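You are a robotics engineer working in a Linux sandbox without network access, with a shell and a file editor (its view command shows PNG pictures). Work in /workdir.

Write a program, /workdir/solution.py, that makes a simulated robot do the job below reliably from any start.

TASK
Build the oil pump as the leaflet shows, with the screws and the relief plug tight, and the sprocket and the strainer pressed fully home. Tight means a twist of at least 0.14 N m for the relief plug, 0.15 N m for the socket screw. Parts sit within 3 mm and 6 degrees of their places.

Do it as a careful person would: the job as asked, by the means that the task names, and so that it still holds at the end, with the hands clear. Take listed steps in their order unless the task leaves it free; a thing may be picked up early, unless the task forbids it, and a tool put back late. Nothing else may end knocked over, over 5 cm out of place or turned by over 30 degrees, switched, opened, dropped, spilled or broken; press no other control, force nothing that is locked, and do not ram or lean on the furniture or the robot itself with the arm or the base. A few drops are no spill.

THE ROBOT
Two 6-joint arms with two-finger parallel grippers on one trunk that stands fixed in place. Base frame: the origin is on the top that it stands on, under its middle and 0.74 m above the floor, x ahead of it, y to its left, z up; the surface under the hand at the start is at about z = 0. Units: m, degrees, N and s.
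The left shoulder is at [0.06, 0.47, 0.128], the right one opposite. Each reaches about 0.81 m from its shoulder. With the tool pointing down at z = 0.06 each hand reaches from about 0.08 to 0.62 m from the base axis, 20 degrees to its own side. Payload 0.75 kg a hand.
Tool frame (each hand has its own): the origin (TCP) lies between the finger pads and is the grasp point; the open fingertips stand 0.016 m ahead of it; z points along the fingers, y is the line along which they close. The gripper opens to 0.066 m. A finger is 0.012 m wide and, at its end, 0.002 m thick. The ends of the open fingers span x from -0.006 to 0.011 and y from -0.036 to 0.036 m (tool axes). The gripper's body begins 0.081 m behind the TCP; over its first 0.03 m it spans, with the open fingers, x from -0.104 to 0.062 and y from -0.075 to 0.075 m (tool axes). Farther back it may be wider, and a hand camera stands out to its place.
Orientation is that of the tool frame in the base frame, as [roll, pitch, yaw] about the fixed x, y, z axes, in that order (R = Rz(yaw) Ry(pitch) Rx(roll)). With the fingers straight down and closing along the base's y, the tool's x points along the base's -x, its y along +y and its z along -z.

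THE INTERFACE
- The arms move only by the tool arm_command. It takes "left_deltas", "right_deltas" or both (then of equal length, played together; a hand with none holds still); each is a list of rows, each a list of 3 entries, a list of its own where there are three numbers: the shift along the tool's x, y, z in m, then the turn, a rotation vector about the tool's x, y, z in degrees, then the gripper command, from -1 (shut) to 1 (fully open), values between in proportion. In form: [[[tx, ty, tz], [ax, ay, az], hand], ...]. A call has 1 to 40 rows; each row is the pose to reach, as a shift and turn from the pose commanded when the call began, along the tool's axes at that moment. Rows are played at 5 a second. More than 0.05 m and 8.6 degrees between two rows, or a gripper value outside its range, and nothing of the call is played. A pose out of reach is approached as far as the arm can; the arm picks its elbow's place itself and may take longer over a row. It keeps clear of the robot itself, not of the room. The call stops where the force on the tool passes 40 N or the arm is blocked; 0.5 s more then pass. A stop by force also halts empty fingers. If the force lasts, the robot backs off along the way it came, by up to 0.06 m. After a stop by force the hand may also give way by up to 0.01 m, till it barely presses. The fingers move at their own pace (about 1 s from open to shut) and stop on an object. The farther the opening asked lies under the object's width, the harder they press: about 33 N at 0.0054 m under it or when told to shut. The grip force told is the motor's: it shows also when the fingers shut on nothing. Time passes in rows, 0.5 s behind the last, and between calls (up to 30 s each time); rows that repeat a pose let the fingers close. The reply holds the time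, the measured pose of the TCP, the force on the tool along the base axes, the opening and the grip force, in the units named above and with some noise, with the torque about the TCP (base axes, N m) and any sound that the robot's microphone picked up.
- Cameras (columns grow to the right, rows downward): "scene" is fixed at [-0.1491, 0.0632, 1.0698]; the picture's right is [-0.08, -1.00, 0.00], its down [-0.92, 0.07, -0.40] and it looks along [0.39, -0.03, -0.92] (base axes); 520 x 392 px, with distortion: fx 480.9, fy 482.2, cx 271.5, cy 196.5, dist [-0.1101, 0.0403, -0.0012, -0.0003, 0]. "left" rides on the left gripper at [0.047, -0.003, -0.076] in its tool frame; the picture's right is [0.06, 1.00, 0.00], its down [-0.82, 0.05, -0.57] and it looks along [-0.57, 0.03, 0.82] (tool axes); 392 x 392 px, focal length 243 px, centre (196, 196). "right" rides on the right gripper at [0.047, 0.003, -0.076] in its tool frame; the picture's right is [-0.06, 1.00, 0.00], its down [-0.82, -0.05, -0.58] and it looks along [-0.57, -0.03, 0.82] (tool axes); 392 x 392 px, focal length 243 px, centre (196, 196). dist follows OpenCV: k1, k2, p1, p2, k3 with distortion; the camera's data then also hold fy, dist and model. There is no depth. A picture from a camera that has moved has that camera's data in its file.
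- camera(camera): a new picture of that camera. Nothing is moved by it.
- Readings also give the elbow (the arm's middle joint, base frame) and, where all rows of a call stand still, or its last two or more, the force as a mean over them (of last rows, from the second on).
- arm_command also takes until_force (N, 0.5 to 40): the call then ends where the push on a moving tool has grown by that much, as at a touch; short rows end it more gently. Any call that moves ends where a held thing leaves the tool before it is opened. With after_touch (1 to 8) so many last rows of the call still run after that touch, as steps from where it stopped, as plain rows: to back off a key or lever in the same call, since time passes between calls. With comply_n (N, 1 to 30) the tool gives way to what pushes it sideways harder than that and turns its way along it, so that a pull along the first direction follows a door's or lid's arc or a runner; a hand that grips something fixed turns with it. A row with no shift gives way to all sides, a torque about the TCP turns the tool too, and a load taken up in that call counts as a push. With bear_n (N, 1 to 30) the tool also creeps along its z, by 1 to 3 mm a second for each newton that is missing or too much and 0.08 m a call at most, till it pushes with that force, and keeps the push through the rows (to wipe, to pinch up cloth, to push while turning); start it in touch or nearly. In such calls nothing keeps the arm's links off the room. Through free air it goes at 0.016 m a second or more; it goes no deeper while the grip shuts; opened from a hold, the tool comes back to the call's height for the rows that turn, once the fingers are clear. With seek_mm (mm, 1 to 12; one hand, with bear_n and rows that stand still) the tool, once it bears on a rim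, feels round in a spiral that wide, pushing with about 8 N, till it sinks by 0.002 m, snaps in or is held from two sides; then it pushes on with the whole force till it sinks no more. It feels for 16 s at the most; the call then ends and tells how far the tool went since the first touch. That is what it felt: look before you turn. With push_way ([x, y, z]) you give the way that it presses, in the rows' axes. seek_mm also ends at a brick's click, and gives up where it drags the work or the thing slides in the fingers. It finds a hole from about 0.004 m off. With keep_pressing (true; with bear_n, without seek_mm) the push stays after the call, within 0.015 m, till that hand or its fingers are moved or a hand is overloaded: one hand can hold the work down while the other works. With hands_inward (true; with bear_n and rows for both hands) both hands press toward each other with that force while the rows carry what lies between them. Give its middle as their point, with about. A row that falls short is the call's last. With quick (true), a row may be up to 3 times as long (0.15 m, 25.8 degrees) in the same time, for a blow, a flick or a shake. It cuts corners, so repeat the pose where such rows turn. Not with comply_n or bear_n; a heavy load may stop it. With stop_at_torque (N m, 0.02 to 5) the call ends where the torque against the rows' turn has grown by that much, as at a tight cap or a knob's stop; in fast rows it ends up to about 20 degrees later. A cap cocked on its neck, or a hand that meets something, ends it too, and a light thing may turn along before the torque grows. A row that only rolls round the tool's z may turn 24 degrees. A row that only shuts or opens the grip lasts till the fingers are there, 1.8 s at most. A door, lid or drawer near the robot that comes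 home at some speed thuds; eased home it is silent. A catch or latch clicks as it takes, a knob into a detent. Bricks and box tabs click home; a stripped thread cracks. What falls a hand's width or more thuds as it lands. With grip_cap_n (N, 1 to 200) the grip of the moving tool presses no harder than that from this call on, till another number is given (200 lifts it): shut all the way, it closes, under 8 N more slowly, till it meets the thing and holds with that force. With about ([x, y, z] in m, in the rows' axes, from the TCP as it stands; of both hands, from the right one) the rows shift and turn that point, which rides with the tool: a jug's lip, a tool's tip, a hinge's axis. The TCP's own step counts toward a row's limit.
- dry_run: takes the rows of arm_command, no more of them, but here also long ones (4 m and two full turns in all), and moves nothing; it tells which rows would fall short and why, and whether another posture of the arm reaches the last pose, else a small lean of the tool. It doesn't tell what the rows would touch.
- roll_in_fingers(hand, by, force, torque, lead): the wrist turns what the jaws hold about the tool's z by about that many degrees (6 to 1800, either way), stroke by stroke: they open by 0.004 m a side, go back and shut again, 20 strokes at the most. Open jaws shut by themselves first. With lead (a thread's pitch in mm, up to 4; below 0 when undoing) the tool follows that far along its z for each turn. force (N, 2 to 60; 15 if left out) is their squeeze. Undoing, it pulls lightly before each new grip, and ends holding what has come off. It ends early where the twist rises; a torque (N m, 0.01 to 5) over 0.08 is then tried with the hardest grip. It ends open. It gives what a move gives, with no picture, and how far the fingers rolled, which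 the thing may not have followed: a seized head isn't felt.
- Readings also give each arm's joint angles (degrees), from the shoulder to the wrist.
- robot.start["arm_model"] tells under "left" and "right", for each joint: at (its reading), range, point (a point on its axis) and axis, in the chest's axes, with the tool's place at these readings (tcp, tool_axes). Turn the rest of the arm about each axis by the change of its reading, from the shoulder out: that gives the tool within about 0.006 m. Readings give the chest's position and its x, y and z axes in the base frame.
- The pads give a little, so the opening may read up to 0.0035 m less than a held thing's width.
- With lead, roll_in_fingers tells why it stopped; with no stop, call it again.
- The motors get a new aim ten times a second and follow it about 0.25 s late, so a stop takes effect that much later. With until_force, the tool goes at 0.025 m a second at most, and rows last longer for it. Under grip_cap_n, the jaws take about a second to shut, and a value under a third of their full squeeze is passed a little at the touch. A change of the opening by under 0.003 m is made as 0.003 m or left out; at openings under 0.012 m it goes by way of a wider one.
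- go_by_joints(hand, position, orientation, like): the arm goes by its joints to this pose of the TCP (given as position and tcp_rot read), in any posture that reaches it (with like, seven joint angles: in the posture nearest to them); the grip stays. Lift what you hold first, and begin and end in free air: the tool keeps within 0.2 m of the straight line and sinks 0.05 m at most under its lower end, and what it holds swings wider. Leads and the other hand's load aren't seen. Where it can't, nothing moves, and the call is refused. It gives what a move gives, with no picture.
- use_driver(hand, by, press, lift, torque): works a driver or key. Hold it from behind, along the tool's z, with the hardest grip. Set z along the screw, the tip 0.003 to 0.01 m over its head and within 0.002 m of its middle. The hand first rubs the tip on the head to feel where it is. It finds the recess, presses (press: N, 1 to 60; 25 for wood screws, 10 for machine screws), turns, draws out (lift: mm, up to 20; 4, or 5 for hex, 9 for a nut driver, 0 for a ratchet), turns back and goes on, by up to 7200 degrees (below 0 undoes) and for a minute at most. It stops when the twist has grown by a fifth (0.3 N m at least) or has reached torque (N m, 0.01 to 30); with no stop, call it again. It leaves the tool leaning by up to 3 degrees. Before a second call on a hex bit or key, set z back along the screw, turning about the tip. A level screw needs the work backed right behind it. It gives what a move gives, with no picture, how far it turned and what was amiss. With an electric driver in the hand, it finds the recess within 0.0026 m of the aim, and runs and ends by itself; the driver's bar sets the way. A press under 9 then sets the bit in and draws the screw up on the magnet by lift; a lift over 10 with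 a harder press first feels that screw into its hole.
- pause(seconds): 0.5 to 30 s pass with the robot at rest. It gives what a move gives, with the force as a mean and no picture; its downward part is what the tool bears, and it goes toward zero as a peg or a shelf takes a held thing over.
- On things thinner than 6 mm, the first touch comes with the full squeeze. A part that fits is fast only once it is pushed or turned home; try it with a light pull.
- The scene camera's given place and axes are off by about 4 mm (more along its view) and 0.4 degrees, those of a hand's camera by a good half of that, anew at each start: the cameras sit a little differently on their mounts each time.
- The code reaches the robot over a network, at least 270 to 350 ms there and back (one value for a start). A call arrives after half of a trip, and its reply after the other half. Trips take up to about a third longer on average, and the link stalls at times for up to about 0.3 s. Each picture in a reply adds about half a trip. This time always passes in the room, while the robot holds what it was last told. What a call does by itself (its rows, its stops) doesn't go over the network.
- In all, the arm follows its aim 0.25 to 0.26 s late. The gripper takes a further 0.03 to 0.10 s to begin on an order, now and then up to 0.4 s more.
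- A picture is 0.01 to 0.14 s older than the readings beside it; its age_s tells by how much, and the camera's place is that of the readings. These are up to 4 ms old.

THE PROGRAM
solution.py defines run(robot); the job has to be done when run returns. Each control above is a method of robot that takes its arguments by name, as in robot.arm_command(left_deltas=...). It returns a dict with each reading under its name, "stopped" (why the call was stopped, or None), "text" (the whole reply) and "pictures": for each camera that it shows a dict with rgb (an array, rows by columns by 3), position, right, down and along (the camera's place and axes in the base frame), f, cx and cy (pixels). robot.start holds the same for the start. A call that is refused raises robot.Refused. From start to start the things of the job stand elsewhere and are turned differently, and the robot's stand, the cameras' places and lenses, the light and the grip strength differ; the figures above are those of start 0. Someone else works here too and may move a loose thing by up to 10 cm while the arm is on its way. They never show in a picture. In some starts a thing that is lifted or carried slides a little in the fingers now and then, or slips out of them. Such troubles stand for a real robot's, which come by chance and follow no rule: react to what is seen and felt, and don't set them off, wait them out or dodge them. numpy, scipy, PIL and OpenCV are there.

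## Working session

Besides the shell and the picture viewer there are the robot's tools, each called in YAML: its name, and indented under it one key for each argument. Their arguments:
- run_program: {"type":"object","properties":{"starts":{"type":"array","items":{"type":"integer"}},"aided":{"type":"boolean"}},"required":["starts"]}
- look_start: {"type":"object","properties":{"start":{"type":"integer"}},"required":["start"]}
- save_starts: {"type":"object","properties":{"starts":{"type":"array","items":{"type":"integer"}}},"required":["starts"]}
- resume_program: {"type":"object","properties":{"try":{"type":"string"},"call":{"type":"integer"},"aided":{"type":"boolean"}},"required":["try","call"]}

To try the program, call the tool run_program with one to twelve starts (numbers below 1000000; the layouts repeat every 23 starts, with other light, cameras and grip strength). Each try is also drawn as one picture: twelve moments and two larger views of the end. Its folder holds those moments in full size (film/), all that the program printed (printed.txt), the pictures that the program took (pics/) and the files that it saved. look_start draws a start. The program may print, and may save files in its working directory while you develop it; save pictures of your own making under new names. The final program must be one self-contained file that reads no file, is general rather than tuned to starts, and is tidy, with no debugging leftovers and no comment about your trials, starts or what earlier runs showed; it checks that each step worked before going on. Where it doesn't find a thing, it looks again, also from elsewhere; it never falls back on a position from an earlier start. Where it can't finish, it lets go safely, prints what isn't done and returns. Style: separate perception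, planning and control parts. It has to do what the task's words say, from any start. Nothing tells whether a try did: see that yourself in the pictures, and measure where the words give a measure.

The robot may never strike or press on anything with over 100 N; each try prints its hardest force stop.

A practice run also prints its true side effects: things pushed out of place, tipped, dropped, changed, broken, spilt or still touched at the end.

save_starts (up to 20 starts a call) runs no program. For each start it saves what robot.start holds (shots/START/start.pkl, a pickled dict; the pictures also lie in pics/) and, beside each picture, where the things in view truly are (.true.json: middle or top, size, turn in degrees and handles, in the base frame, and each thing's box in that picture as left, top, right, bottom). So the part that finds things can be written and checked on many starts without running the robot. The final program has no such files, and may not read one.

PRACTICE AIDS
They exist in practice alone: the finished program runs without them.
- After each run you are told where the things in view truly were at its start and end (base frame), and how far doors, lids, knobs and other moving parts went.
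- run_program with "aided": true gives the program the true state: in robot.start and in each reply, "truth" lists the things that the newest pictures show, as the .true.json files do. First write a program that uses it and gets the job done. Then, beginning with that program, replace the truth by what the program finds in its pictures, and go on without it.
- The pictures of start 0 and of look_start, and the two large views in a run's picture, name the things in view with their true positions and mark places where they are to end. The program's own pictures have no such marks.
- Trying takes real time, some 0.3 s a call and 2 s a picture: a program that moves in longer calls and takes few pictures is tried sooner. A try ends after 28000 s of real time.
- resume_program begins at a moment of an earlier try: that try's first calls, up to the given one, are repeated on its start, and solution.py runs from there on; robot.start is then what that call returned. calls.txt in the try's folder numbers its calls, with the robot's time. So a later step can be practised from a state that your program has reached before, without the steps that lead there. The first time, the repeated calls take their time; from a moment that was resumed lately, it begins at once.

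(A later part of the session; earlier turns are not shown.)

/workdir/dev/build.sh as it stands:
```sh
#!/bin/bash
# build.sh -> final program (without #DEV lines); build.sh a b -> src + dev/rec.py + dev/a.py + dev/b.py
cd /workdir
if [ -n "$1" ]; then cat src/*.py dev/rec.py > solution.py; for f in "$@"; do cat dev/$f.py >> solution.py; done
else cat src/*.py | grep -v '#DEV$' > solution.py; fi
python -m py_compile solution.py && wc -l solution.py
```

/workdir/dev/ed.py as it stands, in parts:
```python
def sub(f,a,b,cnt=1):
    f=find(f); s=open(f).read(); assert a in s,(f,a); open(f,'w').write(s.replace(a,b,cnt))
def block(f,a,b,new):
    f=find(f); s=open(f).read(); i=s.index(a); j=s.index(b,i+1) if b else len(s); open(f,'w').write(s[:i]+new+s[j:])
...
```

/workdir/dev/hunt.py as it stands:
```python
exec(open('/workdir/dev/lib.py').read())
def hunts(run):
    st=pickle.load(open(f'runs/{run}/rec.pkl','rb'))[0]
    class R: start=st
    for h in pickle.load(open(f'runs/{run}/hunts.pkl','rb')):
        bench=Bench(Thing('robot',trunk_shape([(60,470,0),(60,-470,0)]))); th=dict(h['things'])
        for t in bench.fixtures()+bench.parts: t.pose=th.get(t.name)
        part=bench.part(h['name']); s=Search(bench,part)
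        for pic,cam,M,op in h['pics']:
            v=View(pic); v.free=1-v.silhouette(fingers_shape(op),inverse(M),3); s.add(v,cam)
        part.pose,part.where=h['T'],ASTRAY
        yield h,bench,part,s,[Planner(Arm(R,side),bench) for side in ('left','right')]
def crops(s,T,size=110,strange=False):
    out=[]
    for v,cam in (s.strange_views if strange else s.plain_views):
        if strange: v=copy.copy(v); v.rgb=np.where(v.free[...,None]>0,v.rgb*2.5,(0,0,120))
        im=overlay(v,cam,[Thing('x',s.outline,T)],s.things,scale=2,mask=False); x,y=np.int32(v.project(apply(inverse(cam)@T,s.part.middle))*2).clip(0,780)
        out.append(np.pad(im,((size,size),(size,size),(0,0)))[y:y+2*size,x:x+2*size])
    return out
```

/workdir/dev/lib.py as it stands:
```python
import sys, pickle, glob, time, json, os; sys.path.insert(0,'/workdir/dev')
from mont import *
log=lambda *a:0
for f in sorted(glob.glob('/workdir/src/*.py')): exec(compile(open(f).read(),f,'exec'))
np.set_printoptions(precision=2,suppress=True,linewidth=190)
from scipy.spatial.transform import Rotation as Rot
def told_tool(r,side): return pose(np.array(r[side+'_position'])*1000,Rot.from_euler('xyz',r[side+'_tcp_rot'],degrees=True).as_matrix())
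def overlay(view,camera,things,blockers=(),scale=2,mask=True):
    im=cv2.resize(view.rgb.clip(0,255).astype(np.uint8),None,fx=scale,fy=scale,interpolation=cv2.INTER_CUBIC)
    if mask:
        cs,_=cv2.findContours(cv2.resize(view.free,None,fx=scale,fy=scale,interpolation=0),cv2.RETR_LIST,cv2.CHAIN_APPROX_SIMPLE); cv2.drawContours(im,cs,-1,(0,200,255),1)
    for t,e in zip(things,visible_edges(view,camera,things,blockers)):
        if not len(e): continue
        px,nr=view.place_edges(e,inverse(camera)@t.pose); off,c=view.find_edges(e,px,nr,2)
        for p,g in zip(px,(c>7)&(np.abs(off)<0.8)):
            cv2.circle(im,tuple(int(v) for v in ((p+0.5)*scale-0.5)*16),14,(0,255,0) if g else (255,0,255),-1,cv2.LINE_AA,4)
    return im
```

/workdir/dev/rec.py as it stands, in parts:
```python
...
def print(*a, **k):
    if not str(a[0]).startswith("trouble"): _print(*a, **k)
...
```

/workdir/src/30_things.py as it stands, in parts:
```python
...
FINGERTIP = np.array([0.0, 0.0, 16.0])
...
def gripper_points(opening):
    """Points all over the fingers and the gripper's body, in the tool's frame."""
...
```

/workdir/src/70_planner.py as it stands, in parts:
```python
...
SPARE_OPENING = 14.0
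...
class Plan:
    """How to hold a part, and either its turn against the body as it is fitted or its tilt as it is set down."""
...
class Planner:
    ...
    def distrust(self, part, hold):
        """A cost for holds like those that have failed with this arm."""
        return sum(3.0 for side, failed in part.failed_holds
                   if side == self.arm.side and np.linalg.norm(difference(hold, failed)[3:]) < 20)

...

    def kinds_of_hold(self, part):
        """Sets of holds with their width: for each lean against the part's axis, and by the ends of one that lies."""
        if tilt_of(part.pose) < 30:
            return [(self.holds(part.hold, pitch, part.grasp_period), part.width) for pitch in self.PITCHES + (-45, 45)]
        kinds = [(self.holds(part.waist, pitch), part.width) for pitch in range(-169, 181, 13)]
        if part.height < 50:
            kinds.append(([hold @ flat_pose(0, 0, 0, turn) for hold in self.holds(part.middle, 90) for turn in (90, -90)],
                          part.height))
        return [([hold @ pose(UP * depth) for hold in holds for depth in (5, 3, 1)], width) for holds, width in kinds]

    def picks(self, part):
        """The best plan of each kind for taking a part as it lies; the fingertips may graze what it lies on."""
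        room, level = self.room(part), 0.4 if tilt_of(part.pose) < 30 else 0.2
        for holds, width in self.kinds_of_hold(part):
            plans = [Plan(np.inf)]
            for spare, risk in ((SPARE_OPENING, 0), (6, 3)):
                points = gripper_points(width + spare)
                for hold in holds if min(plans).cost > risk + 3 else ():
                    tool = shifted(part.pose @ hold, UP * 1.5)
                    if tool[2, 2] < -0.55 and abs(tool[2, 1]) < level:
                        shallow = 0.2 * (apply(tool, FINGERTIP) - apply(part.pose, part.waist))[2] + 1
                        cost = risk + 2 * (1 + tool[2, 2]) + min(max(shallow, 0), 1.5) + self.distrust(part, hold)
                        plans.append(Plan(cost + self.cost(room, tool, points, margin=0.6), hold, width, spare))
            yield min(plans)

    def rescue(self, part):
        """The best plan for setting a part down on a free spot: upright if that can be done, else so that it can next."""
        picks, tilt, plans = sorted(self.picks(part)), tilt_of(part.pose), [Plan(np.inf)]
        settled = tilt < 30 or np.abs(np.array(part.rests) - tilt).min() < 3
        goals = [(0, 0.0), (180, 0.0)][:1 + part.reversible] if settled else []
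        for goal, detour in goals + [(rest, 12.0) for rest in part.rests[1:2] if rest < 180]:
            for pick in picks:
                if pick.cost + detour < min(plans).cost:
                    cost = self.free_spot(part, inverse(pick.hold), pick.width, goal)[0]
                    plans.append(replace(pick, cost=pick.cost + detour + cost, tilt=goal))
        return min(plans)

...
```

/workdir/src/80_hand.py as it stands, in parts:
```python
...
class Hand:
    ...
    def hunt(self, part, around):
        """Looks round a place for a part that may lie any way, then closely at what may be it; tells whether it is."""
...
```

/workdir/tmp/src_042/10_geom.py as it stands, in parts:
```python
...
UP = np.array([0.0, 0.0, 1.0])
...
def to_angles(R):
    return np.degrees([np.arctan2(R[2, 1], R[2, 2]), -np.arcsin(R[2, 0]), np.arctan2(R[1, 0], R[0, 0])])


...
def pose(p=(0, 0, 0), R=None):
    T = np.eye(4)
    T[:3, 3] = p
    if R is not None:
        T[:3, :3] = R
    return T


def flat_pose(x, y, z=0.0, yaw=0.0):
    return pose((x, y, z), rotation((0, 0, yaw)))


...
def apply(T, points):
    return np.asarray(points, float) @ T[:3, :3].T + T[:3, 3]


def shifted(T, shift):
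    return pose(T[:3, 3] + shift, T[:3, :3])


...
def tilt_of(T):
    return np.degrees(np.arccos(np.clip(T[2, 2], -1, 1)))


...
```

```bash
cd /workdir && cat src/90_job* src/35_parts* tmp/r2.py
```

```text
# ---------------------------------------------------------------------------------------------------------
# The job
# ---------------------------------------------------------------------------------------------------------

class Job:
    TRIES = 6

    def __init__(self, robot):
        self.robot, self.bench = robot, Bench(None)
        self.overview = Overview(robot, self.bench)
        self.hands = [Hand(robot, side, self.bench) for side in ("left", "right")]
        self.bench.trunk = Thing("robot", trunk_shape([hand.arm.chain.points[1] for hand in self.hands]))
        self.active = None

    def steps(self):
        """The steps in the leaflet's order: (what it does, how, with what)."""
        steps = [("find the things on the bench", self.survey)]
        steps += [(f"find the {hand.side} hand's place", self.get_bearings, hand) for hand in self.hands]
        for _, alike in itertools.groupby(self.bench.parts, lambda part: part.lead):
            alike = list(alike)
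            steps += [(f"fit the {part.name}", self.fit, part) for part in alike]
            steps += [(f"tighten the {part.name}", self.tighten, part) for part in alike if part.lead]
        return steps

    def do(self):
        """Does the steps; gives those that are not done."""
        steps = self.steps()
        while steps and self.persist(*steps[0][1:]):
            dev_step(self, steps[0][0], len(self.steps()) - len(steps))  #DEV
            steps.pop(0)
        self.persist(self.clear_hands)
        return [step[0] for step in steps]

    def persist(self, step, *things):
        """Tries a step till it works, each time from the state that the last try has left."""
        for attempt in range(self.TRIES):
            try:
                if attempt and self.active:
                    self.active.back_off()
                if self.active and self.active.held and (attempt > 1 or self.active.plan.turn is None):
                    self.active.put_down()
                step(*things)
                return True
            except (Trouble, self.robot.Refused) as trouble:
                print(f"trouble: {trouble}")
                dev_trouble(self, trouble)  #DEV
        return False

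    def rest_pose(self, hand):
        return hand.planner.beside_shoulder(215, -20, 240)

    def use(self, hand):
        """Gives the bench to one hand."""
        if self.active not in (None, hand):
            self.active.travel(self.rest_pose(self.active))
        self.active = hand

    def clear_hands(self):
        if self.active:
            self.active.back_off()
            if self.active.held:
                self.active.put_down()
        self.use(None)

    def survey(self):
        """Finds the things on the bench with the fixed camera, moving the arms out of its view."""
        for hand in self.hands:
            hand.arm.relax()
        for radius, bearing in ((215, -20), (340, 0), (215, -20)):
            for hand in self.hands:
                hand.arm.follow([hand.arm.chain.reach(hand.planner.beside_shoulder(radius, bearing, 240))])
            self.overview.shoot()
            if bearing < 0 and (share := self.overview.find_fixtures()) > 0.5:
                break
        if share < 0.3:
            raise Trouble("the pump body, a tray or the leaflet doesn't show")
        for part in self.bench.loose():
            part.pose = next((T for share, T in self.overview.places_of(part) if share > 0.45), None)
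        dev_survey(self)  #DEV

    def get_bearings(self, hand):
        """Lets a hand find its camera's place on it, its own place over the bench, and its tray."""
        arm, bench, inward = hand.arm, self.bench, -np.sign(hand.arm.chain.points[1][1])
        self.use(hand)
        arm.follow([arm.chain.reach(pose((150, -300 * inward, 200), pointing_down(0, -20)))])
        for opening in (25, 66):
            arm.grip(opening)
            hand.eye.learn_mount()
        body, tray, fixes = apply(bench.body.pose, (0, 0, 40)), bench.trays[hand.side], 0
        for yaw, distance in ((50, 270), (95, 200), (20, 240), (70, 220)):
            if fixes < 2 and hand.go_to_see(body, distance, yaw * inward):
                fixes += hand.look()[1] is not None
        if fixes < 2:
            raise Trouble(f"the {hand.side} hand's camera doesn't show the pump body")
        for yaw, distance in ((10, 260), (50, 230), (30, 280), (75, 250)):
            if fixes < 4 and hand.go_to_see((body + tray.pose[:3, 3]) / 2, distance, yaw * inward):
                fit = hand.look(tray)[1]
                if fit and fit.share(tray) > 0.4:
                    tray.pose, tray.information = fit.pose_of(tray), np.linalg.inv(fit.covariance_of(tray))
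                    fixes += 1
        if fixes < 3:
            raise Trouble(f"the {hand.side} hand's camera doesn't show its tray")
        tray.information = None
        bench.seat_parts()
        dev_survey(self)  #DEV

    def places_to_look(self, part):
        """Where it was and round that, where the fixed camera suspects it, and all over the bench, hidden places first."""
        if part.pose is not None:
            last = part.pose[:3, 3] * (1, 1, 0)
            yield from [last] + [last + 110 * heading(angle) for angle in range(45, 360, 90) if part.where == LOST]
        if not part.seat:
            self.use(None)
            self.overview.shoot(afresh=True)
            yield from [T[:3, 3] for share, T in self.overview.places_of(part)[:3] if share > 0.28]
        grid = [np.array([x, y, 0.0]) for x in (70, 220, 380) for y in range(-380, 501, 145)]
        yield from sorted(grid, key=lambda point: -self.overview.darkness(point))

    def find(self, part):
        for place in self.places_to_look(part):
            hand = self.hands[int(place[1] < self.bench.body.pose[1, 3] - 80)]
            if np.linalg.norm((place - hand.arm.chain.points[1])[:2]) < 110:
                continue
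            self.use(hand)
            try:
                if part.where == LOST:
                    if hand.hunt(part, place):
                        return
                elif hand.go_to_see(place, 200, hand.planner.bearing_of(place)) and hand.scan(part, place, 160):
                    return
            except Trouble as trouble:
                print(f"trouble: {trouble}")
                dev_trouble(self, trouble)  #DEV
                hand.back_off()
        if part.where == LOOSE and part.pose is not None:
            part.where = LOST
        raise Trouble(f"the {part.name} is nowhere to be seen")

    def plan(self, part):
        """The best plan for a part, and the hand for it."""
        for way in (Planner.fitting, Planner.rescue)[int(tilt_of(part.pose) > 3):]:
            plans = [way(hand.planner, part) for hand in self.hands]
            if np.isfinite(min(plans).cost):
                return min(plans), self.hands[plans.index(min(plans))]
        part.where, part.pose = (LOST, part.pose) if part.seat or part.where == ASTRAY else (LOOSE, None)
        raise Trouble(f"the {part.name} can't be taken")

    def fetch(self, part):
        """Takes a part with the hand that fits it best; one that lies badly is first set down better."""
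        missing = part.pose is None
        for _ in range(6):
            if missing or part.where == LOST:
                self.find(part)
            plan, hand = self.plan(part)
            log(part.name, hand.side, "cost", plan.cost, "tool", to_angles((part.pose @ plan.hold)[:3, :3]), "turn", plan.turn, "tilt", plan.tilt)  #DEV
            self.use(hand)
            try:
                missing = not hand.pick(part, plan)
            except Trouble:
                part.failed_holds.append((hand.side, plan.hold))
                if part.where == ASTRAY or (part.where == SEATED and len(part.failed_holds) > 1):
                    part.where = LOST
                raise
            if hand.held and plan.turn is not None:
                return
            if hand.held:
                hand.put_down()
        raise Trouble(f"the {part.name} can't be taken")

    def fit(self, part):
        """Puts a part in its place and makes sure that it is home."""
        if part.where not in (HELD, PLACED):
            self.fetch(part)
        if part.where == HELD:
            self.active.insert()
        rise = self.active.measure(part)
        if part.lead:
            self.check_thread(part, rise)
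        elif part.push and not (part.snaps and self.active.arm.has_heard("snap")):
            self.press_home(part, rise or 0.0)
        elif not part.push and not (part.sinks if rise is None else abs(rise) < 2.5):
            self.press_home(part, rise or 0.0)

    def check_thread(self, part, rise):
        if rise is None or rise > 3:
            self.use(self.hands[0])
            if not Turner(self.active, part, 15).straighten():
                part.where = LOST
                raise Trouble(f"the {part.name} isn't in its place")

    def press_home(self, part, rise):
        self.use(self.hands[0])
        left = self.active.press_home(part, rise)
        log("OVER", part.name, left)  #DEV
        if left < -3 and not part.sinks:
            part.where = LOST
            raise Trouble(f"the {part.name} isn't in its place")
        if left > (0.8 if part.snaps else 1.8) and not self.active.arm.has_heard("snap"):
            if left > (12 if part.push else 4):
                part.where = STUCK
                part.pose = shifted(part.pose, UP * (part.pressed_at[1] + left - part.height - part.home))
            raise Trouble(f"the {part.name} stays {left:.1f} mm over its place")

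    def tighten(self, part):
        self.use(self.hands[0])
        twist = Turner(self.active, part).run()
        log("TWIST", part.name, twist)  #DEV
        if twist < part.tight + 0.045:
            raise Trouble(f"the {part.name} has borne only {twist:.2f} N m")


def run(robot):
    left = Job(robot).do()
    print("Not done: " + "; ".join(left) if left else "The oil pump is built.")
# ---------------------------------------------------------------------------------------------------------
# The parts in the leaflet's order, and how each is held and fitted
# ---------------------------------------------------------------------------------------------------------

COVER_TOP, SHAFT_TOP, DOWEL_TOP = BODY_TOP + 9.2, 106.0, 65.3
SEATED, LOOSE, HELD, PLACED, STUCK = "in its seat", "upright on the bench", "held", "in its place", "stuck over its place"
LOST, ASTRAY = "out of sight", "lying any way"


@dataclass(eq=False)
class Part:
    """Heights are those of the part's foot over the bench; the hold is a point of the part, for the fingertips."""

    name: str
    shape: Shape
    seat: tuple               # its tray, and x, y, z and turn in that; None for a part that lies loose
    hold: tuple
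    width: float              # between the fingers
    place: tuple              # x and y on the body
    mouths: tuple             # where it enters a hole or meets a pin, from the top down
    let_go: float
    home: float
    pressed_at: tuple = None  # the opening of the fingers that press it home, and the height where they end
    push: float = 0.0         # N, for a press fit
    snaps: bool = False
    squeeze: float = 200.0    # N, at most
    grasp_period: float = 0   # the fingers close along its x, or multiples of this from it; 0 for any way
    period: float = 0         # the turns in which it fits; 0 for any
    symmetry: float = 0       # the turn after which it looks the same; 0 if it is round
    lead: float = 0.0         # of its thread
    turned_at: float = 0.0    # the height on it of the fingertips that turn it
    tight: float = 0.0        # N m
    rests: tuple = (0, 90)    # the tilts at which it may lie on a level place
    reversible: bool = False  # both of its ends are alike
    waist: tuple = None       # the point at which it is taken to be stood up, if not its middle

    def __post_init__(self):
        self.where = SEATED if self.seat else LOOSE
        self.pose = self.information = None
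        self.height = self.shape.corners()[:, 2].max()
        self.sinks = self.pressed_at is not None and self.pressed_at[1] > self.home + self.height + 2
        self.middle = UP * self.height / 2
        self.waist = self.waist or tuple(self.middle)
        self.failed_holds = []


def list_parts():
    parts = [
        Part("idler pin", pin_shape(), ("left", 45, -25, 4), (0, 0, 29), 12, IDLER_AT, (POCKET_FLOOR,), 16, 14, (0, 51),
             reversible=True),
        Part("drive gear", drive_gear_shape(), ("left", 45, 30, 4, -90), (0, 0, 72), 12, SHAFT_AT,
             (BODY_TOP - 13, POCKET_FLOOR), 16, 14, (0, SHAFT_TOP), symmetry=40, waist=(0, 0, 49)),
        Part("idler gear", idler_gear_shape(), None, (0, 0, 17), 36, IDLER_AT, (BODY_TOP,), 36.5, POCKET_FLOOR,
             (16, BODY_TOP), grasp_period=20, period=40, symmetry=40, reversible=True)]
    for number, (seat, place) in enumerate(zip((-48, -8), DOWELS_AT), 1):
        parts.append(Part(f"dowel {number}", dowel_shape(), ("left", seat, -30, 4), (0, 0, 17.5), 8, place,
                          (BODY_TOP,), 41.3, 41.3, (0, DOWEL_TOP), push=30, reversible=True))
    parts += [
        Part("relief piston", piston_shape(), ("right", 20, 36, 4), (0, 0, 17), 14, RELIEF_AT, (COLLAR_TOP,), 49, 14,
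             (0, COLLAR_TOP), rests=(0, 90, 180)),
        Part("relief spring", spring_shape(), ("right", 20, 0, 4), (0, 0, 16), 12, RELIEF_AT, (COLLAR_TOP,), 50, 36,
             (0, COLLAR_TOP), squeeze=10, reversible=True),
        Part("relief plug", plug_shape(), ("right", -30, -38, 9, -60), (0, 0, 11), 24, RELIEF_AT, (COLLAR_TOP,), 62, 58,
             grasp_period=60, symmetry=60, lead=1.35, turned_at=11, tight=0.14, rests=(0, 90, 47, 180), waist=(0, 0, 13)),
        Part("cover", cover_shape(), None, (*SHAFT_AT, 14), 27.5, (0, 0), (SHAFT_TOP, DOWEL_TOP), BODY_TOP + 0.5,
             BODY_TOP, (16, BODY_TOP + 26.7), grasp_period=180, period=360, symmetry=360, rests=(0,))]
    for number, (seat, place) in enumerate(zip(((-48, 36), (-14, 36), (-48, 0), (-14, 0)), SCREWS_AT), 1):
        parts.append(Part(f"screw {number}", screw_shape(), ("right", *seat, 4), (0, 0, 21.5), 13, place, (COVER_TOP,),
                          BODY_TOP - 2, 42, lead=1.25, turned_at=23.5, tight=0.15, rests=(0, 81, 180), waist=(0, 0, 24)))
    return parts + [
        Part("shaft seal", seal_shape(), None, (0, 0, 2.5), 24, SHAFT_AT, (SHAFT_TOP,), 79.4, 79.4, (16, 88.4), push=28,
             reversible=True),
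        Part("sprocket", sprocket_shape(), None, (0, 0, 8), 25.6, SHAFT_AT, (SHAFT_TOP,), 89.3, 89.3, (16, 107.3),
             push=35, snaps=True, symmetry=20, rests=(0, 180)),
        Part("strainer", strainer_shape(), ("left", -45, 30, 4), (0, 0, 69), 50, STRAINER_AT, (BODY_TOP,), 38, 38,
             (24, 118), push=35, snaps=True, rests=(0, 76, 180), waist=(0, 0, 74))]


exec(open('dev/hunt.py').read())
h,bench,part,s,pls=next(hunts('042_start7')); t0=time.time(); pls[0].room(); print(time.time()-t0)
print([round(p.cost,1) for p in pls[0].picks(part)], part.pose[:3,2])
mont(crops(s,part.pose,170),'tmp/a.png',3,1,['']*3)
h,bench,part,s,pls=next(hunts('042_start16'))
for pl in pls: p=pl.rescue(part); print(p.cost,p.tilt,None if p.hold is None else to_angles((part.pose@p.hold)[:3,:3]))
```

```bash
cd /workdir && grep -n "waist" src/*.py dev/*.py | cut -c1-170; cat dev/ed.py; sed -n 1,200p src/30_things.py | grep -n -A14 "def drive_gear_shape\|def strainer_shape\|def pin_shape"
```

```text
src/35_parts.py:35:    waist: tuple = None       # the point at which it is taken to be stood up, if not its middle
src/35_parts.py:43:        self.waist = self.waist or tuple(self.middle)
src/35_parts.py:52:             (BODY_TOP - 13, POCKET_FLOOR), 16, 14, (0, SHAFT_TOP), symmetry=40, waist=(0, 0, 49)),
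src/35_parts.py:64:             grasp_period=60, symmetry=60, lead=1.35, turned_at=11, tight=0.14, rests=(0, 90, 47, 180), waist=(0, 0, 13)),
src/35_parts.py:69:                          BODY_TOP - 2, 42, lead=1.25, turned_at=23.5, tight=0.15, rests=(0, 81, 180), waist=(0, 0, 24)))
src/35_parts.py:76:             (24, 118), push=35, snaps=True, rests=(0, 76, 180), waist=(0, 0, 74))]
src/70_planner.py:105:        kinds = [(self.holds(part.waist, pitch), part.width) for pitch in range(-169, 181, 13)]
src/70_planner.py:121:                        shallow = 0.2 * (apply(tool, FINGERTIP) - apply(part.pose, part.waist))[2] + 1
src/70_planner.py:151:        rightings = [inverse(spin) @ hold for hold in self.holds(part.waist, 52)[6::12]] if tilt % 180 else []
def sub(f,a,b,cnt=1):
    f=find(f); s=open(f).read(); assert a in s,(f,a); open(f,'w').write(s.replace(a,b,cnt))
def block(f,a,b,new):
    f=find(f); s=open(f).read(); i=s.index(a); j=s.index(b,i+1) if b else len(s); open(f,'w').write(s[:i]+new+s[j:])
def find(f):
    import glob
    return f if '/' in f else glob.glob(f'/workdir/src/*{f}*.py')[0]
53:def pin_shape():
54-    return rod_shape(37).wall(0, 0, 5.9, 3, 35, ANY, 0)
55-
56-
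57:def drive_gear_shape():
58-    return with_teeth(rod_shape(92).wall(0, 0, 5.9, 50, 88, ANY, 0), 13)
59-
60-
61-def idler_gear_shape():
62-    return with_teeth(Shape(), 0).hole(0, 0, 5.95, 23.6)
63-
64-
65-def dowel_shape():
66-    s = Shape().turned((3, 0), (4, 1.1), (4, 22.9), (3, 24)).wall(0, 0, 3.9, 3, 22, ANY, 0)
67-    return s.ring(0, 0, 3.6, 22.9, ANY, 0, 16, shows=FAR_SIDE).ring(0, 0, 3.9, 0.7, ANY, 0, 16)
68-
69-
70-def piston_shape():
71-    s = Shape().cylinder(0, 0, 7, 0, 22).ring(0, 0, 7.1, 21.3, BRIGHT, 1).ring(0, 0, 7, 0.5, ANY, 0)
--
111:def strainer_shape():
112-    s = Shape().turned((7, 0), (8, 1), (8, 58)).turned((11, 14), (11, 16)).turned((8, 56), (25, 68), (25, 80))
113-    s.wall(0, 0, 7.9, 22, 54, ANY, 0).ring(0, 0, 11, 15.6, BRIGHT, 1)
114-    return s.ring(0, 0, 25.1, 80, BRIGHT, 1, 48).ring(0, 0, 25, 67.8, ANY, 0, 48)
115-
116-
117-def key_shape():
118-    return Shape().cylinder(0, 0, 5, 0, 106).prism(rectangle(9, 40), 104, 125)
119-
120-
121-def leaflet_shape():
122-    """The leaflet on its stand, from the middle of its lower edge, leaning back along x."""
123-    s = Shape().hull([(x, y, z) for x, z in ((0, 0), (147, 266), (195, 0)) for y in (-210, 210)])
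124-    for side in (1, -1):
125-        s.line((0, 210 * side, 0), (147, 210 * side, 266), (0, side, 0), BRIGHT, 1, 40)
```

```bash
cd /workdir && cat src/65_arm.py
```

```text
class Trouble(Exception):
    """A step has gone wrong in a way that another try may mend."""


class Friction:
    """Learns how far each joint's aim has to lead it: for its sag, and for a dry friction that grows with its load."""

    def __init__(self):
        self.states = np.array([[0.0] * 6, [0, -0.165, -0.15, -0.55, -0.45, 0],
                                [0.11, 0.14, 0.12, 0.13, 0.17, 0.12], [0, 0.105, 0.1, 0.3, 0.3, 0]]).T
        self.covariance = np.tile(np.diag([0.06, 0.03, 0.08, 0.025]) ** 2, (6, 1, 1))

    @staticmethod
    def causes(loads, ways):
        return np.c_[np.ones(6), loads, ways * np.ones(6), ways * np.abs(loads)]

    def lead(self, loads, ways):
        return (self.states * self.causes(loads, ways)).sum(1)

    def expect_change(self, spread):
        self.covariance[:, 0, 0] += spread ** 2

    def learn(self, lead, loads, moved):
        """A joint that has come to rest in free air trails its aim by all of these."""
        self.expect_change(0.015)
        causes = self.causes(loads, np.sign(moved))
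        for joint in np.flatnonzero(np.abs(moved) > 0.6):
            h, P = causes[joint], self.covariance[joint]
            miss = lead[joint] - h @ self.states[joint]
            variance = h @ P @ h + max(0.17, abs(miss) / 2) ** 2
            self.states[joint] += P @ h * miss / variance
            self.covariance[joint] = P - np.outer(P @ h, h @ P) / variance


class Arm:
    """Moves one arm to true poses, against the friction and the softness of its joints."""

    FULL_OPENING = 66.0
    SHOULDER = 1
    SCATTER = np.array([0.1, 0.1, 0.12, 0.1, 0.1, 0.1])
    STIFFNESS = np.radians([70, 245, 280, 62, 110, 10])

    def __init__(self, robot, side):
        self.robot, self.side, start = robot, side, robot.start
        chest = pose(np.array(start["chest position"]) * 1000, nearest_rotation(np.array(start["chest axes"]).T))
        self.chain = Chain(start["arm_model"][side], chest)
        self.calibration, self.friction = Calibration(self.chain), Friction()
        self.sounds = []
        self.note(start)
        self.aim, self.asked_opening = self.joints, self.FULL_OPENING

    def note(self, reply):
        """Takes in the readings of a reply; the reading of the tool's pose sharpens those of the joints."""
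        def reading(name):
            return np.array(reply[f"{self.side}_{name}"], float)

        self.read = pose(reading("position") * 1000, from_angles(*reading("tcp_rot")))
        joints = reading("joint angles")[Chain.JOINTS]
        J, miss = self.chain.jacobian(joints), difference(self.read, self.chain.place(joints)[0])
        self.joints = joints + np.linalg.solve(J.T @ J + 0.5 * np.eye(6), J.T @ miss)
        self.opening, self.force = float(reading("opening")) * 1000, reading("ft_force")
        self.sounds.append(str(reply.get("heard", "")))
        self.twist, self.reply = -reading("torque") @ self.read[:3, 2], reply

    def has_heard(self, sound):
        return any(sound in heard for heard in self.sounds)

    def tool(self):
        return self.calibration.predict(self.joints)[0]

    def aim_for(self, joints, ways=0):
        return joints + self.friction.lead(self.chain.gravity_loads(joints), ways)

    def relax(self):
        """Sets the aim to where the joints are, so that the arm pushes on nothing."""
        self.aim = self.aim_for(self.joints)
        T = self.chain.place(self.aim)[0]
        try:
            self.note(self.robot.go_by_joints(hand=self.side, position=(T[:3, 3] / 1000).tolist(),
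                                              orientation=to_angles(T[:3, :3]).tolist(),
                                              like=np.insert(self.aim, 2, 0.0).tolist()))
        except self.robot.Refused:
            self.note(self.robot.pause(seconds=0.5))

    def command(self, steps, **options):
        """Plays rows, given as poses from the commanded one; a call that is cut short leaves the arm relaxed."""
        grip = 2 * self.asked_opening / self.FULL_OPENING - 1
        rows = [[(shift / 1000).tolist(), turn.tolist(), grip] for shift, turn in steps]
        self.note(self.robot.arm_command(**{self.side + "_deltas": rows}, **options))
        self.stop = self.reply["stopped"]
        if not self.stop and "out of reach" in self.reply["text"]:
            self.stop = "a pose is out of its reach"
        if not self.stop and "bear_n" not in options and np.abs(self.aim - self.joints).max() > 8:
            self.stop = "it is far from its aim"
        dev_command(self, options)  #DEV
        if self.stop:
            self.relax()
        return not self.stop

    def play(self, aims, **options):
        """Commands these joint angles, one set to a row."""
        while aims:
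            back, steps = inverse(self.chain.place(self.aim)[0]), []
            for aim in aims[:40]:
                step = back @ self.chain.place(aim)[0]
                if np.abs(aim - self.aim).sum() > 170 and np.linalg.norm(rotation_vector(step[:3, :3])) > 140:
                    break
                steps.append((step[:3, 3], rotation_vector(step[:3, :3])))
            self.aim, aims = aims[len(steps) - 1], aims[len(steps):]
            if not self.command(steps, **options):
                raise Trouble(f"the {self.side} arm was stopped: {self.stop}")

    def rows_to(self, last, aim, stride):
        """Even steps from one aim to another, none longer than the stride or than a row may turn."""
        count = 1
        while True:
            aims = np.linspace(last, aim, count + 1)
            poses = [self.chain.place(a)[0] for a in aims]
            steps = np.array([difference(b, a) for a, b in zip(poses, poses[1:])]).reshape(-1, 2, 3)
            over = max((np.linalg.norm(steps, axis=2) / (stride, 7.5)).max(), np.abs(aims[1] - aims[0]).max() / 12)
            if over <= 1:
                return list(aims[1:])
            count = int(np.ceil(count * over))

    def follow(self, *legs, stride=40.0, free=True, extra=0.0):
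        """Goes along legs, each a list of joint readings; it takes up the joints' slack first and rests after each."""
        aims, here = [self.aim], self.joints
        for leg in legs:
            for index, there in enumerate(leg):
                moved = there - here
                ways = np.clip(moved / 0.05, -1, 1)
                if index == 0 and np.abs(moved).max() > 1:
                    aims += self.rows_to(aims[-1], self.aim_for(here, ways), 40.0)
                aims += self.rows_to(aims[-1], self.aim_for(there, ways) + ways * extra, stride)
                here = there
            aims += aims[-1:] * 2
        self.play(aims[1:] + [self.aim_for(here)])
        if free:
            self.friction.learn(aims[-1] - self.joints, self.chain.gravity_loads(self.joints), moved)
            if np.abs(self.joints - here).max() > 1.2:
                log("    off its aim", self.joints - here)  #DEV
                self.relax()

    def straight(self, start, end, near):
        """Joint readings along a straight line between true poses, or None if it leaves the arm's reach."""
        path = []
        for T in between(start, end, int(np.linalg.norm(end[:3, 3] - start[:3, 3]) / 25) + 1):
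            near = self.calibration.joints_for(T, near)
            if near is None:
                return None
            path.append(near)
        return path

    def move(self, target, stride=12.0, free=True):
        """Goes straight to a true pose nearby."""
        path = self.straight(self.tool(), target, self.joints)
        if path is None:
            raise Trouble(f"the {self.side} arm can't reach")
        self.follow(path, stride=stride, free=free)

    def grip(self, opening, **options):
        self.asked_opening = min(opening, self.FULL_OPENING)
        self.play([self.aim] * 2, **options)

    def dip_way(self, point):
        """How a point of the tool moves for each mm that the shoulder alone raises it, and the turn for that."""
        motion = lever(self.tool()[:3, :3] @ point)[:3] @ self.chain.jacobian(self.joints)[:, self.SHOULDER]
        return motion / motion[2], np.eye(6)[self.SHOULDER] / motion[2]

    def dip(self, point, depth):
        """Lowers a point of the tool by the shoulder alone, which leaves no sideways scatter."""
        self.follow([self.joints - depth * self.dip_way(point)[1]], stride=4.0, free=False)

    def correction(self, miss, point, tolerance):
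        """The change of joints that best makes up for a miss at a point of the tool, moving few of them."""
        J = lever(self.tool()[:3, :3] @ point) @ self.chain.jacobian(self.joints) / tolerance[:, None]
        miss, options = miss / tolerance, []
        for used in list(itertools.product((0, 1), repeat=6))[1:]:
            change = np.linalg.lstsq(J * used, miss, rcond=None)[0] * used
            options.append((np.sum((J @ change - miss) ** 2) + 0.5 * np.sum((J * self.SCATTER * used) ** 2), change))
        return min(options, key=lambda option: option[0])[1]

    def line_up(self, target, point, heights, sideways, turn=0.6, tries=8):
        """Brings a point of the tool to where a dip of the shoulder takes it to its place in the target pose.

        It ends between the two heights over that place, and gives the miss that is left.
        """
        tolerance, extra = np.array([sideways, sideways, 0.8, 0.6, 0.6, turn]), np.zeros(6)
        for attempt in range(tries + 1):
            tool, way = self.tool(), self.dip_way(point)[0]
            miss = np.r_[apply(target, point) - apply(tool, point), difference(target, tool)[3:]]
            inside = heights[0] <= -miss[2] <= heights[1]
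            miss[:3] += way * (-miss[2] if inside else np.mean(heights))
            near = np.hypot(*miss[:2]) < sideways * (1 + 0.5 * attempt / tries)
            if attempt == tries or (inside and near and (np.abs(miss[3:]) < 1.5 * tolerance[3:]).all()):
                log("    line_up", attempt, miss)  #DEV
                return np.linalg.norm(miss[:3])
            before, change = self.joints, self.correction(miss, point, tolerance)
            self.follow([before + change], free=False, extra=extra)
            short = np.abs(change) - (self.joints - before) * np.sign(change)
            extra = np.where(change == 0, extra, (extra + 0.5 * short.clip(-0.25, 0.25)).clip(-0.3, 0.6))

    def press(self, target, force, point):
        """Goes on to a true pose with a push straight down; each joint is led by as much as it will give."""
        goal = self.calibration.joints_for(target, self.joints)
        J = lever(target[:3, :3] @ point)[:3] @ self.chain.jacobian(goal)
        give = np.degrees(J.T @ (-force * UP)) / 1000 / self.STIFFNESS
        aim = self.aim_for(goal, 0.5 * np.clip((goal - self.joints) / 0.3, -1, 1)) + give
        self.play(self.rows_to(self.aim, aim, 5.0) + [aim] * 3)
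        dev_press(self, give)  #DEV

    def press_on(self, target, force, point):
        """Presses toward a true pose a few mm at a time, for as long as the tool gets on and nothing snaps."""
        while True:
            before = self.tool()[2, 3]
            left = max(0, before - 4 - target[2, 3])
            self.press(shifted(target, UP * left), force, point)
            if left == 0 or self.tool()[2, 3] > before - 2 or self.has_heard("snap"):
                return

    def sink(self, target):
        """Goes down to a true pose in short moves, for as long as the tool gets on."""
        while True:
            left = max(0, self.tool()[2, 3] - 13 - target[2, 3])
            self.move(shifted(target, UP * left), 4.0, free=False)
            if left == 0 or self.tool()[2, 3] > target[2, 3] + left + 6:
                return

    def ease(self):
        """Takes a push back by degrees."""
        self.play(self.rows_to(self.aim, self.aim_for(self.joints), 10.0))

    def bear(self, force, seek=None, turns=(0.0, 0.0)):
        """Pushes straight down, feeling round for a hole or turning about the upright if asked; then relaxes."""
        down = -self.tool()[2, :3]
        options = {"bear_n": force, **({"seek_mm": seek} if seek else {})}
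        if down[2] < 0.999:
            options["push_way"] = down.tolist()
        if self.command([(np.zeros(3), down * turn) for turn in turns], **options):
            self.relax()

    def roll(self, angle, step=22.0, **options):
        """Turns the wrist alone, clockwise as seen from behind; tells whether it went all the way."""
        count = int(np.ceil(abs(angle) / step))
        self.aim = self.aim + angle * self.chain.clockwise
        turns = np.r_[np.arange(1, count + 1), count] / count * angle
        return self.command([(np.zeros(3), UP * turn) for turn in turns], **options)
```

```bash
cd /workdir && python - <<'E'
exec(open('dev/ed.py').read())
sub('35_',"    waist: tuple = None       # the point at which it is taken to be stood up, if not its middle\n",
          "    waists: tuple = ()        # the heights at which it may be taken to be stood up, the best first\n")
sub('35_',"        self.waist = self.waist or tuple(self.middle)\n","        self.waists = [UP * height for height in self.waists] or [self.middle]\n")
sub('35_',"symmetry=40, waist=(0, 0, 49))","symmetry=40, waists=(49, 62, 76))")
sub('35_',"rests=(0, 90, 47, 180), waist=(0, 0, 13))","rests=(0, 90, 47, 180), waists=(13,))")
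sub('35_',"waist=(0, 0, 24)","waists=(24,)")
sub('35_',"waist=(0, 0, 74)","waists=(74,)")
sub('35_',"""(0, 51),
             reversible=True)""","""(0, 51),
             reversible=True, waists=(18.5, 28, 9))""")
block('70_',"    def kinds_of_hold","    def rescue",'''    def kinds_of_hold(self, part):
        """Sets of holds with their width and cost: for each lean against the part's axis, and by the ends of one that lies."""
        if tilt_of(part.pose) < 30:
            return [(self.holds(part.hold, pitch, part.grasp_period), part.width, 0) for pitch in self.PITCHES + (-45, 45)]
        kinds = [(self.holds(waist, pitch), part.width, 5 * rank)
                 for rank, waist in enumerate(part.waists) for pitch in range(-169, 181, 13)]
        if part.height < 50:
            kinds.append(([hold @ flat_pose(0, 0, 0, turn) for hold in self.holds(part.middle, 90) for turn in (90, -90)],
                          part.height, 0))
        return [([hold @ pose(UP * depth) for hold in holds for depth in (5, 3, 1)], *rest) for holds, *rest in kinds]

    def picks(self, part):
        """The best plan of each kind for taking a part as it lies; the fingertips may graze what it lies on."""
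        room, level = self.room(part), 0.4 if tilt_of(part.pose) < 30 else 0.2
        for holds, width, least in self.kinds_of_hold(part):
            plans = [Plan(np.inf)]
            for spare, risk in ((SPARE_OPENING, least), (6, least + 3)):
                points = gripper_points(width + spare)
                for hold in holds if min(plans).cost > risk + 3 else ():
                    tool = shifted(part.pose @ hold, UP * 1.5)
                    if tool[2, 2] < -0.55 and abs(tool[2, 1]) < level:
                        shallow = 0.2 * (apply(tool, FINGERTIP) - apply(part.pose, apply(hold, FINGERTIP) * UP))[2] + 1
                        cost = risk + 2 * (1 + tool[2, 2]) + min(max(shallow, 0), 1.5) + self.distrust(part, hold)
                        plans.append(Plan(cost + self.cost(room, tool, points, margin=0.6), hold, width, spare))
            yield min(plans)

''')
sub('70_',"self.holds(part.waist, 52)","self.holds(part.waists[0], 52)")
E
dev/build.sh e1; cat dev/hunt.py | head -40; cat > tmp/r2.py <<'E'
exec(open('dev/hunt.py').read())
for run in ('042_start7','042_start16'):
  for h,bench,part,s,pls in hunts(run):
    t0=time.time()
    for pl in pls:
        p=pl.rescue(part); print(run,part.name,round(tilt_of(part.pose)),round(p.cost,1),p.tilt,None if p.hold is None else (to_angles((part.pose@p.hold)[:3,:3]).round(),apply(p.hold,FINGERTIP).round()),round(time.time()-t0,1))
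    if run=='042_start7' and part.name=='drive gear': break
E
python tmp/r2.py
```

```text
2504 solution.py
exec(open('/workdir/dev/lib.py').read())
def hunts(run):
    st=pickle.load(open(f'runs/{run}/rec.pkl','rb'))[0]
    class R: start=st
    for h in pickle.load(open(f'runs/{run}/hunts.pkl','rb')):
        bench=Bench(Thing('robot',trunk_shape([(60,470,0),(60,-470,0)]))); th=dict(h['things'])
        for t in bench.fixtures()+bench.parts: t.pose=th.get(t.name)
        part=bench.part(h['name']); s=Search(bench,part)
        for pic,cam,M,op in h['pics']:
            v=View(pic); v.free=1-v.silhouette(fingers_shape(op),inverse(M),3); s.add(v,cam)
        part.pose,part.where=h['T'],ASTRAY
        yield h,bench,part,s,[Planner(Arm(R,side),bench) for side in ('left','right')]
def crops(s,T,size=110,strange=False):
    out=[]
    for v,cam in (s.strange_views if strange else s.plain_views):
        if strange: v=copy.copy(v); v.rgb=np.where(v.free[...,None]>0,v.rgb*2.5,(0,0,120))
        im=overlay(v,cam,[Thing('x',s.outline,T)],s.things,scale=2,mask=False); x,y=np.int32(v.project(apply(inverse(cam)@T,s.part.middle))*2).clip(0,780)
        out.append(np.pad(im,((size,size),(size,size),(0,0)))[y:y+2*size,x:x+2*size])
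    return out
042_start7 drive gear 104 18.7 90 (array([179., -13., 127.]), array([ 5., -0., 62.])) 1.9
042_start7 drive gear 104 inf 0.0 None 2.1
042_start16 screw 2 81 15.8 81 (array([170.,  30.,  64.]), array([ 1., -0., 14.])) 0.8
042_start16 screw 2 81 19.7 81 (array([-170.,  -30., -116.]), array([ 1., -0., 14.])) 2.8
042_start16 screw 2 81 16.1 81 (array([170.,  30.,  64.]), array([ 1., -0., 14.])) 0.8
042_start16 screw 2 81 19.9 81 (array([-170.,  -30., -116.]), array([ 1., -0., 14.])) 2.6
042_start16 screw 2 81 2.1 0 (array([-180.,  -29.,  179.]), array([ 4., -0., 21.])) 1.7
042_start16 screw 2 81 inf 0.0 None 1.8
042_start16 screw 2 0 2.3 0 (array([-180.,   -0.,  105.]), array([ 0.,  0., 22.])) 3.7
042_start16 screw 2 0 3.6 0 (array([180.,  33., -75.]), array([ 0.,  0., 22.])) 5.3
```

```bash
cd /workdir; cat dev/e1.py; cat dev/rec.py | head -120; cat dev/lg.sh
```

```text
def experiment(robot): final_run(robot); log('END')
# ---- development harness ----
import pickle, time, os, sys, traceback
np.set_printoptions(precision=2, suppress=True, linewidth=190)
class Recorder:
    def __init__(s, robot):
        s.robot, s.start, s.Refused, s.log = robot, robot.start, robot.Refused, []
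    def __getattr__(s, name):
        def call(**kw):
            try: r = getattr(s.robot, name)(**kw)
            except s.Refused as e:
                s.log.append((name, kw, ('refused', str(e)))); log('REFUSED', name, e); raise
            s.log.append((name, kw, r)); DEV['clock'] = r.get('clock', DEV['clock']); DEV['n'] += 1; return r
        return call
    def save(s): pickle.dump((s.start, [(n, k, {a: b for a, b in r.items() if a != 'pictures' or k.get('camera') == 'scene'} if isinstance(r, dict) else r) for n, k, r in s.log]), open('rec.pkl', 'wb'))
LOG = []; DEV = dict(clock=0, n=0, rec=None)
def log(*a):
    with open('log.txt', 'a') as f: print(f"{DEV['n']:4d} {DEV['clock']:6.0f}", *[round(float(x), 2) if isinstance(x, (float, np.floating)) else x for x in a], file=f)
def sound(r): return ' '.join(l for l in r['text'].split('\n') if not l.startswith(('left_','right_','clock','chest','left joints allow','right joints allow')))[:400]
def dev_command(arm, options):
    s = sound(arm.reply)
    if s.startswith('stops so far'): s = ''
    if s.strip() or arm.stop: log('    !', arm.side, options, arm.stop, s)
TRUE = {'cover': 'pump cover', 'sprocket': 'chain sprocket', 'strainer': 'oil strainer'}
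def true_name(n): return TRUE.get(n, 'socket screw' if n.startswith('screw') else 'dowel' if n.startswith('dowel') else n)
def truth_of(part, T):
    T = DEV.get('shift', np.eye(4)) @ T
    tr = [t for t in DEV['rec'].log[-1][2].get('truth', []) if t['name'] == true_name(part.name)]
    if not tr: return ''
    h = part.shape.corners()[:, 2].max(); c = apply(T, (0, 0, h / 2))
    t = min(tr, key=lambda t: np.linalg.norm(np.array(t['centre']) * 1000 - c))
    return f"true-believed {np.array(t['centre']) * 1000 - c} yaw {t['yaw']} ({yaw_of(T):.1f}) tilt {t['tilt']} z {t['foot_top_z']}"
def dev_look(hand, fit, before, things, loose):
    a = hand.arm; held = [(hand.held.name, a.tool() @ hand.grasp)] if hand.held else []
    log(f'  look#{len(LOG)}', None if fit is None else (round(fit.share(), 2), fit.count()), difference(a.tool(), before), truth_of(hand.held, held[0][1]) if held else '')
    for p in loose:
        if fit: log('     ', p.name, round(fit.share(p), 2), fit.matched[p.name], difference(fit.pose_of(p), p.pose), 'z', fit.pose_of(p)[2, 3], truth_of(p, fit.pose_of(p)))
    LOG.append(('look', a.side, DEV['rec'].log[-1][2], hand.eye.camera()[0], hand.eye.mount, a.opening, [(t.name, fit.pose_of(t) if fit else t.pose) for t in things], held))
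def dev_grasp(hand, fit, thing):
    log(f'  grasp#{len(LOG)}', round(fit.share(), 2), fit.count(), difference(fit.pose_of(thing), thing.pose))
    LOG.append(('grasp', hand.side, DEV['rec'].log[-1][2], hand.eye.mount, hand.eye.mount, hand.arm.opening, [], [(thing.name, fit.pose_of(thing))]))
def dev_scan(p, found, sought):
    if sought or (found and found[0][0] > 0.45): log('  scan', p.name, [round(s, 2) for s, _ in found], found[0][1][:2, 3] if found else '', truth_of(p, found[0][1]) if found else '')
HUNTS = []
def dev_hunt(hand, part, search, rough, score, T):
    log('  HUNT', part.name, 'rough', rough[0], 'score', score, 'filled', search.filled(search.patch, T), 'at', apply(T, part.middle), 'tilt', tilt_of(T), truth_of(part, T))
    tr = [t for t in DEV['rec'].log[-1][2].get('truth', []) if t['name'] == true_name(part.name)]
    HUNTS.append(dict(name=part.name, pics=[(l[2]['pictures'][hand.side], l[3], l[4], l[5]) for l in LOG[-len(search.plain_views):]], things=[(t.name, t.pose) for t in search.things], rough=rough[1], T=T, truth=tr, shift=DEV.get('shift', np.eye(4))))
    pickle.dump(HUNTS, open('hunts.pkl', 'wb'))
def dev_down(hand, tool): log('  DOWN', difference(hand.arm.tool(), tool), 'F', hand.arm.force, 'open', hand.arm.opening)
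def dev_lifted(hand):
    if DEV.get('drop'): DEV.pop('drop')(hand)
def dev_step(job, name, k): job.done = k + 1; checkpoint(job, name)
def dev_trouble(job, t): log('TROUBLE', str(t)[:160], [f.name for f in traceback.extract_tb(t.__traceback__)][1:])
def dev_depth(hand, tag, h):
    log('  ' + tag, h, difference(hand.arm.tool() @ hand.grasp, hand.bench.place_of(hand.held, h, hand.plan.turn)), 'F', hand.arm.force, 'open', hand.arm.opening)
def dev_press(arm, give):
    J = arm.chain.jacobian(arm.joints); w = np.r_[np.degrees(arm.force) / 1000, arm.reply[arm.side + '_torque']]
    if 0: log('      tau', -J.T @ w, 'lag', arm.aim - arm.aim_for(arm.joints), 'give', give)
def dev_survey(job):
    tr = {t['name']: t for t in job.robot.start.get('truth', [])}; b = job.bench
    log('SURVEY', *[f"{difference(t.pose, b.body.pose)[[0, 1, 5]]}" for t in b.trays.values()], 'body', b.body.pose[:2, 3], round(yaw_of(b.body.pose), 2), [p.name for p in b.loose() if p.pose is None])
    if 'hex key' in tr: DEV['shift'] = flat_pose(*(np.array(tr['hex key']['centre'][:2]) * 1000 + [-52, 273])) @ inverse(b.body.pose)
def _module(): sys.modules.setdefault(__name__, type(sys)(__name__)).__dict__.update({k: v for k, v in globals().items() if isinstance(v, type)})
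def _robots(job, r):
    job.robot = r
    if hasattr(job, 'overview'): job.overview.robot = r
    for h in job.hands: h.arm.robot = h.eye.robot = r
def checkpoint(job, name):
    r = job.robot; _robots(job, None); _module()
    job.shift = DEV.get('shift', np.eye(4)); pickle.dump((job, DEV['n'], DEV['clock']), open(f"cp_{job.done:02d}.pkl", 'wb')); log('CHECKPOINT', job.done, name, 'call', DEV['n']); _robots(job, r)
def restore(robot, path):
    _module(); job, DEV['n'], DEV['clock'] = pickle.load(open(path, 'rb')); _robots(job, robot)
    fresh = {p.name: p for p in list_parts()}
    for p in job.bench.parts: p.__dict__.update({k: v for k, v in fresh[p.name].__dict__.items() if k not in ('pose', 'information', 'where', 'failed_holds') and (k not in p.__dict__ or k in Part.__dataclass_fields__)})
    job.bench.body.shape = body_shape(); job.bench.trays['left'].shape = tray_shape(55); job.bench.trays['right'].shape = tray_shape(56); job.bench.key.shape = key_shape(); job.bench.leaflet.shape = leaflet_shape(); job.bench.trunk.shape.plain = 0
    for h in job.hands: h.plan = getattr(h, 'plan', None)
    pass; DEV['shift'] = getattr(job, 'shift', np.eye(4))
    for h in job.hands: h.arm.note(robot.pause(seconds=0.5)); h.arm.relax()
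    return job
final_run = run
_print = print
def print(*a, **k):
    if not str(a[0]).startswith("trouble"): _print(*a, **k)
def run(robot):
    rec = DEV['rec'] = Recorder(robot)
    try: experiment(rec)
    except Exception: print(traceback.format_exc()[-90:]); log(traceback.format_exc()[-1500:])
    finally:
        rec.save(); pickle.dump(LOG, open('log.pkl', 'wb'))
#!/bin/bash
# lg.sh RUN [regex] : compact log
f=$(ls -d /workdir/runs/$1*/log.txt | head -1)
grep -vE 'route [0-9]+ [1-9]' $f | grep -E "${2:-.}" | sed -E 's/  +/ /g; s/\[ /[/g; s/true-believed/t-b/' | cut -c1-${3:-150}
```

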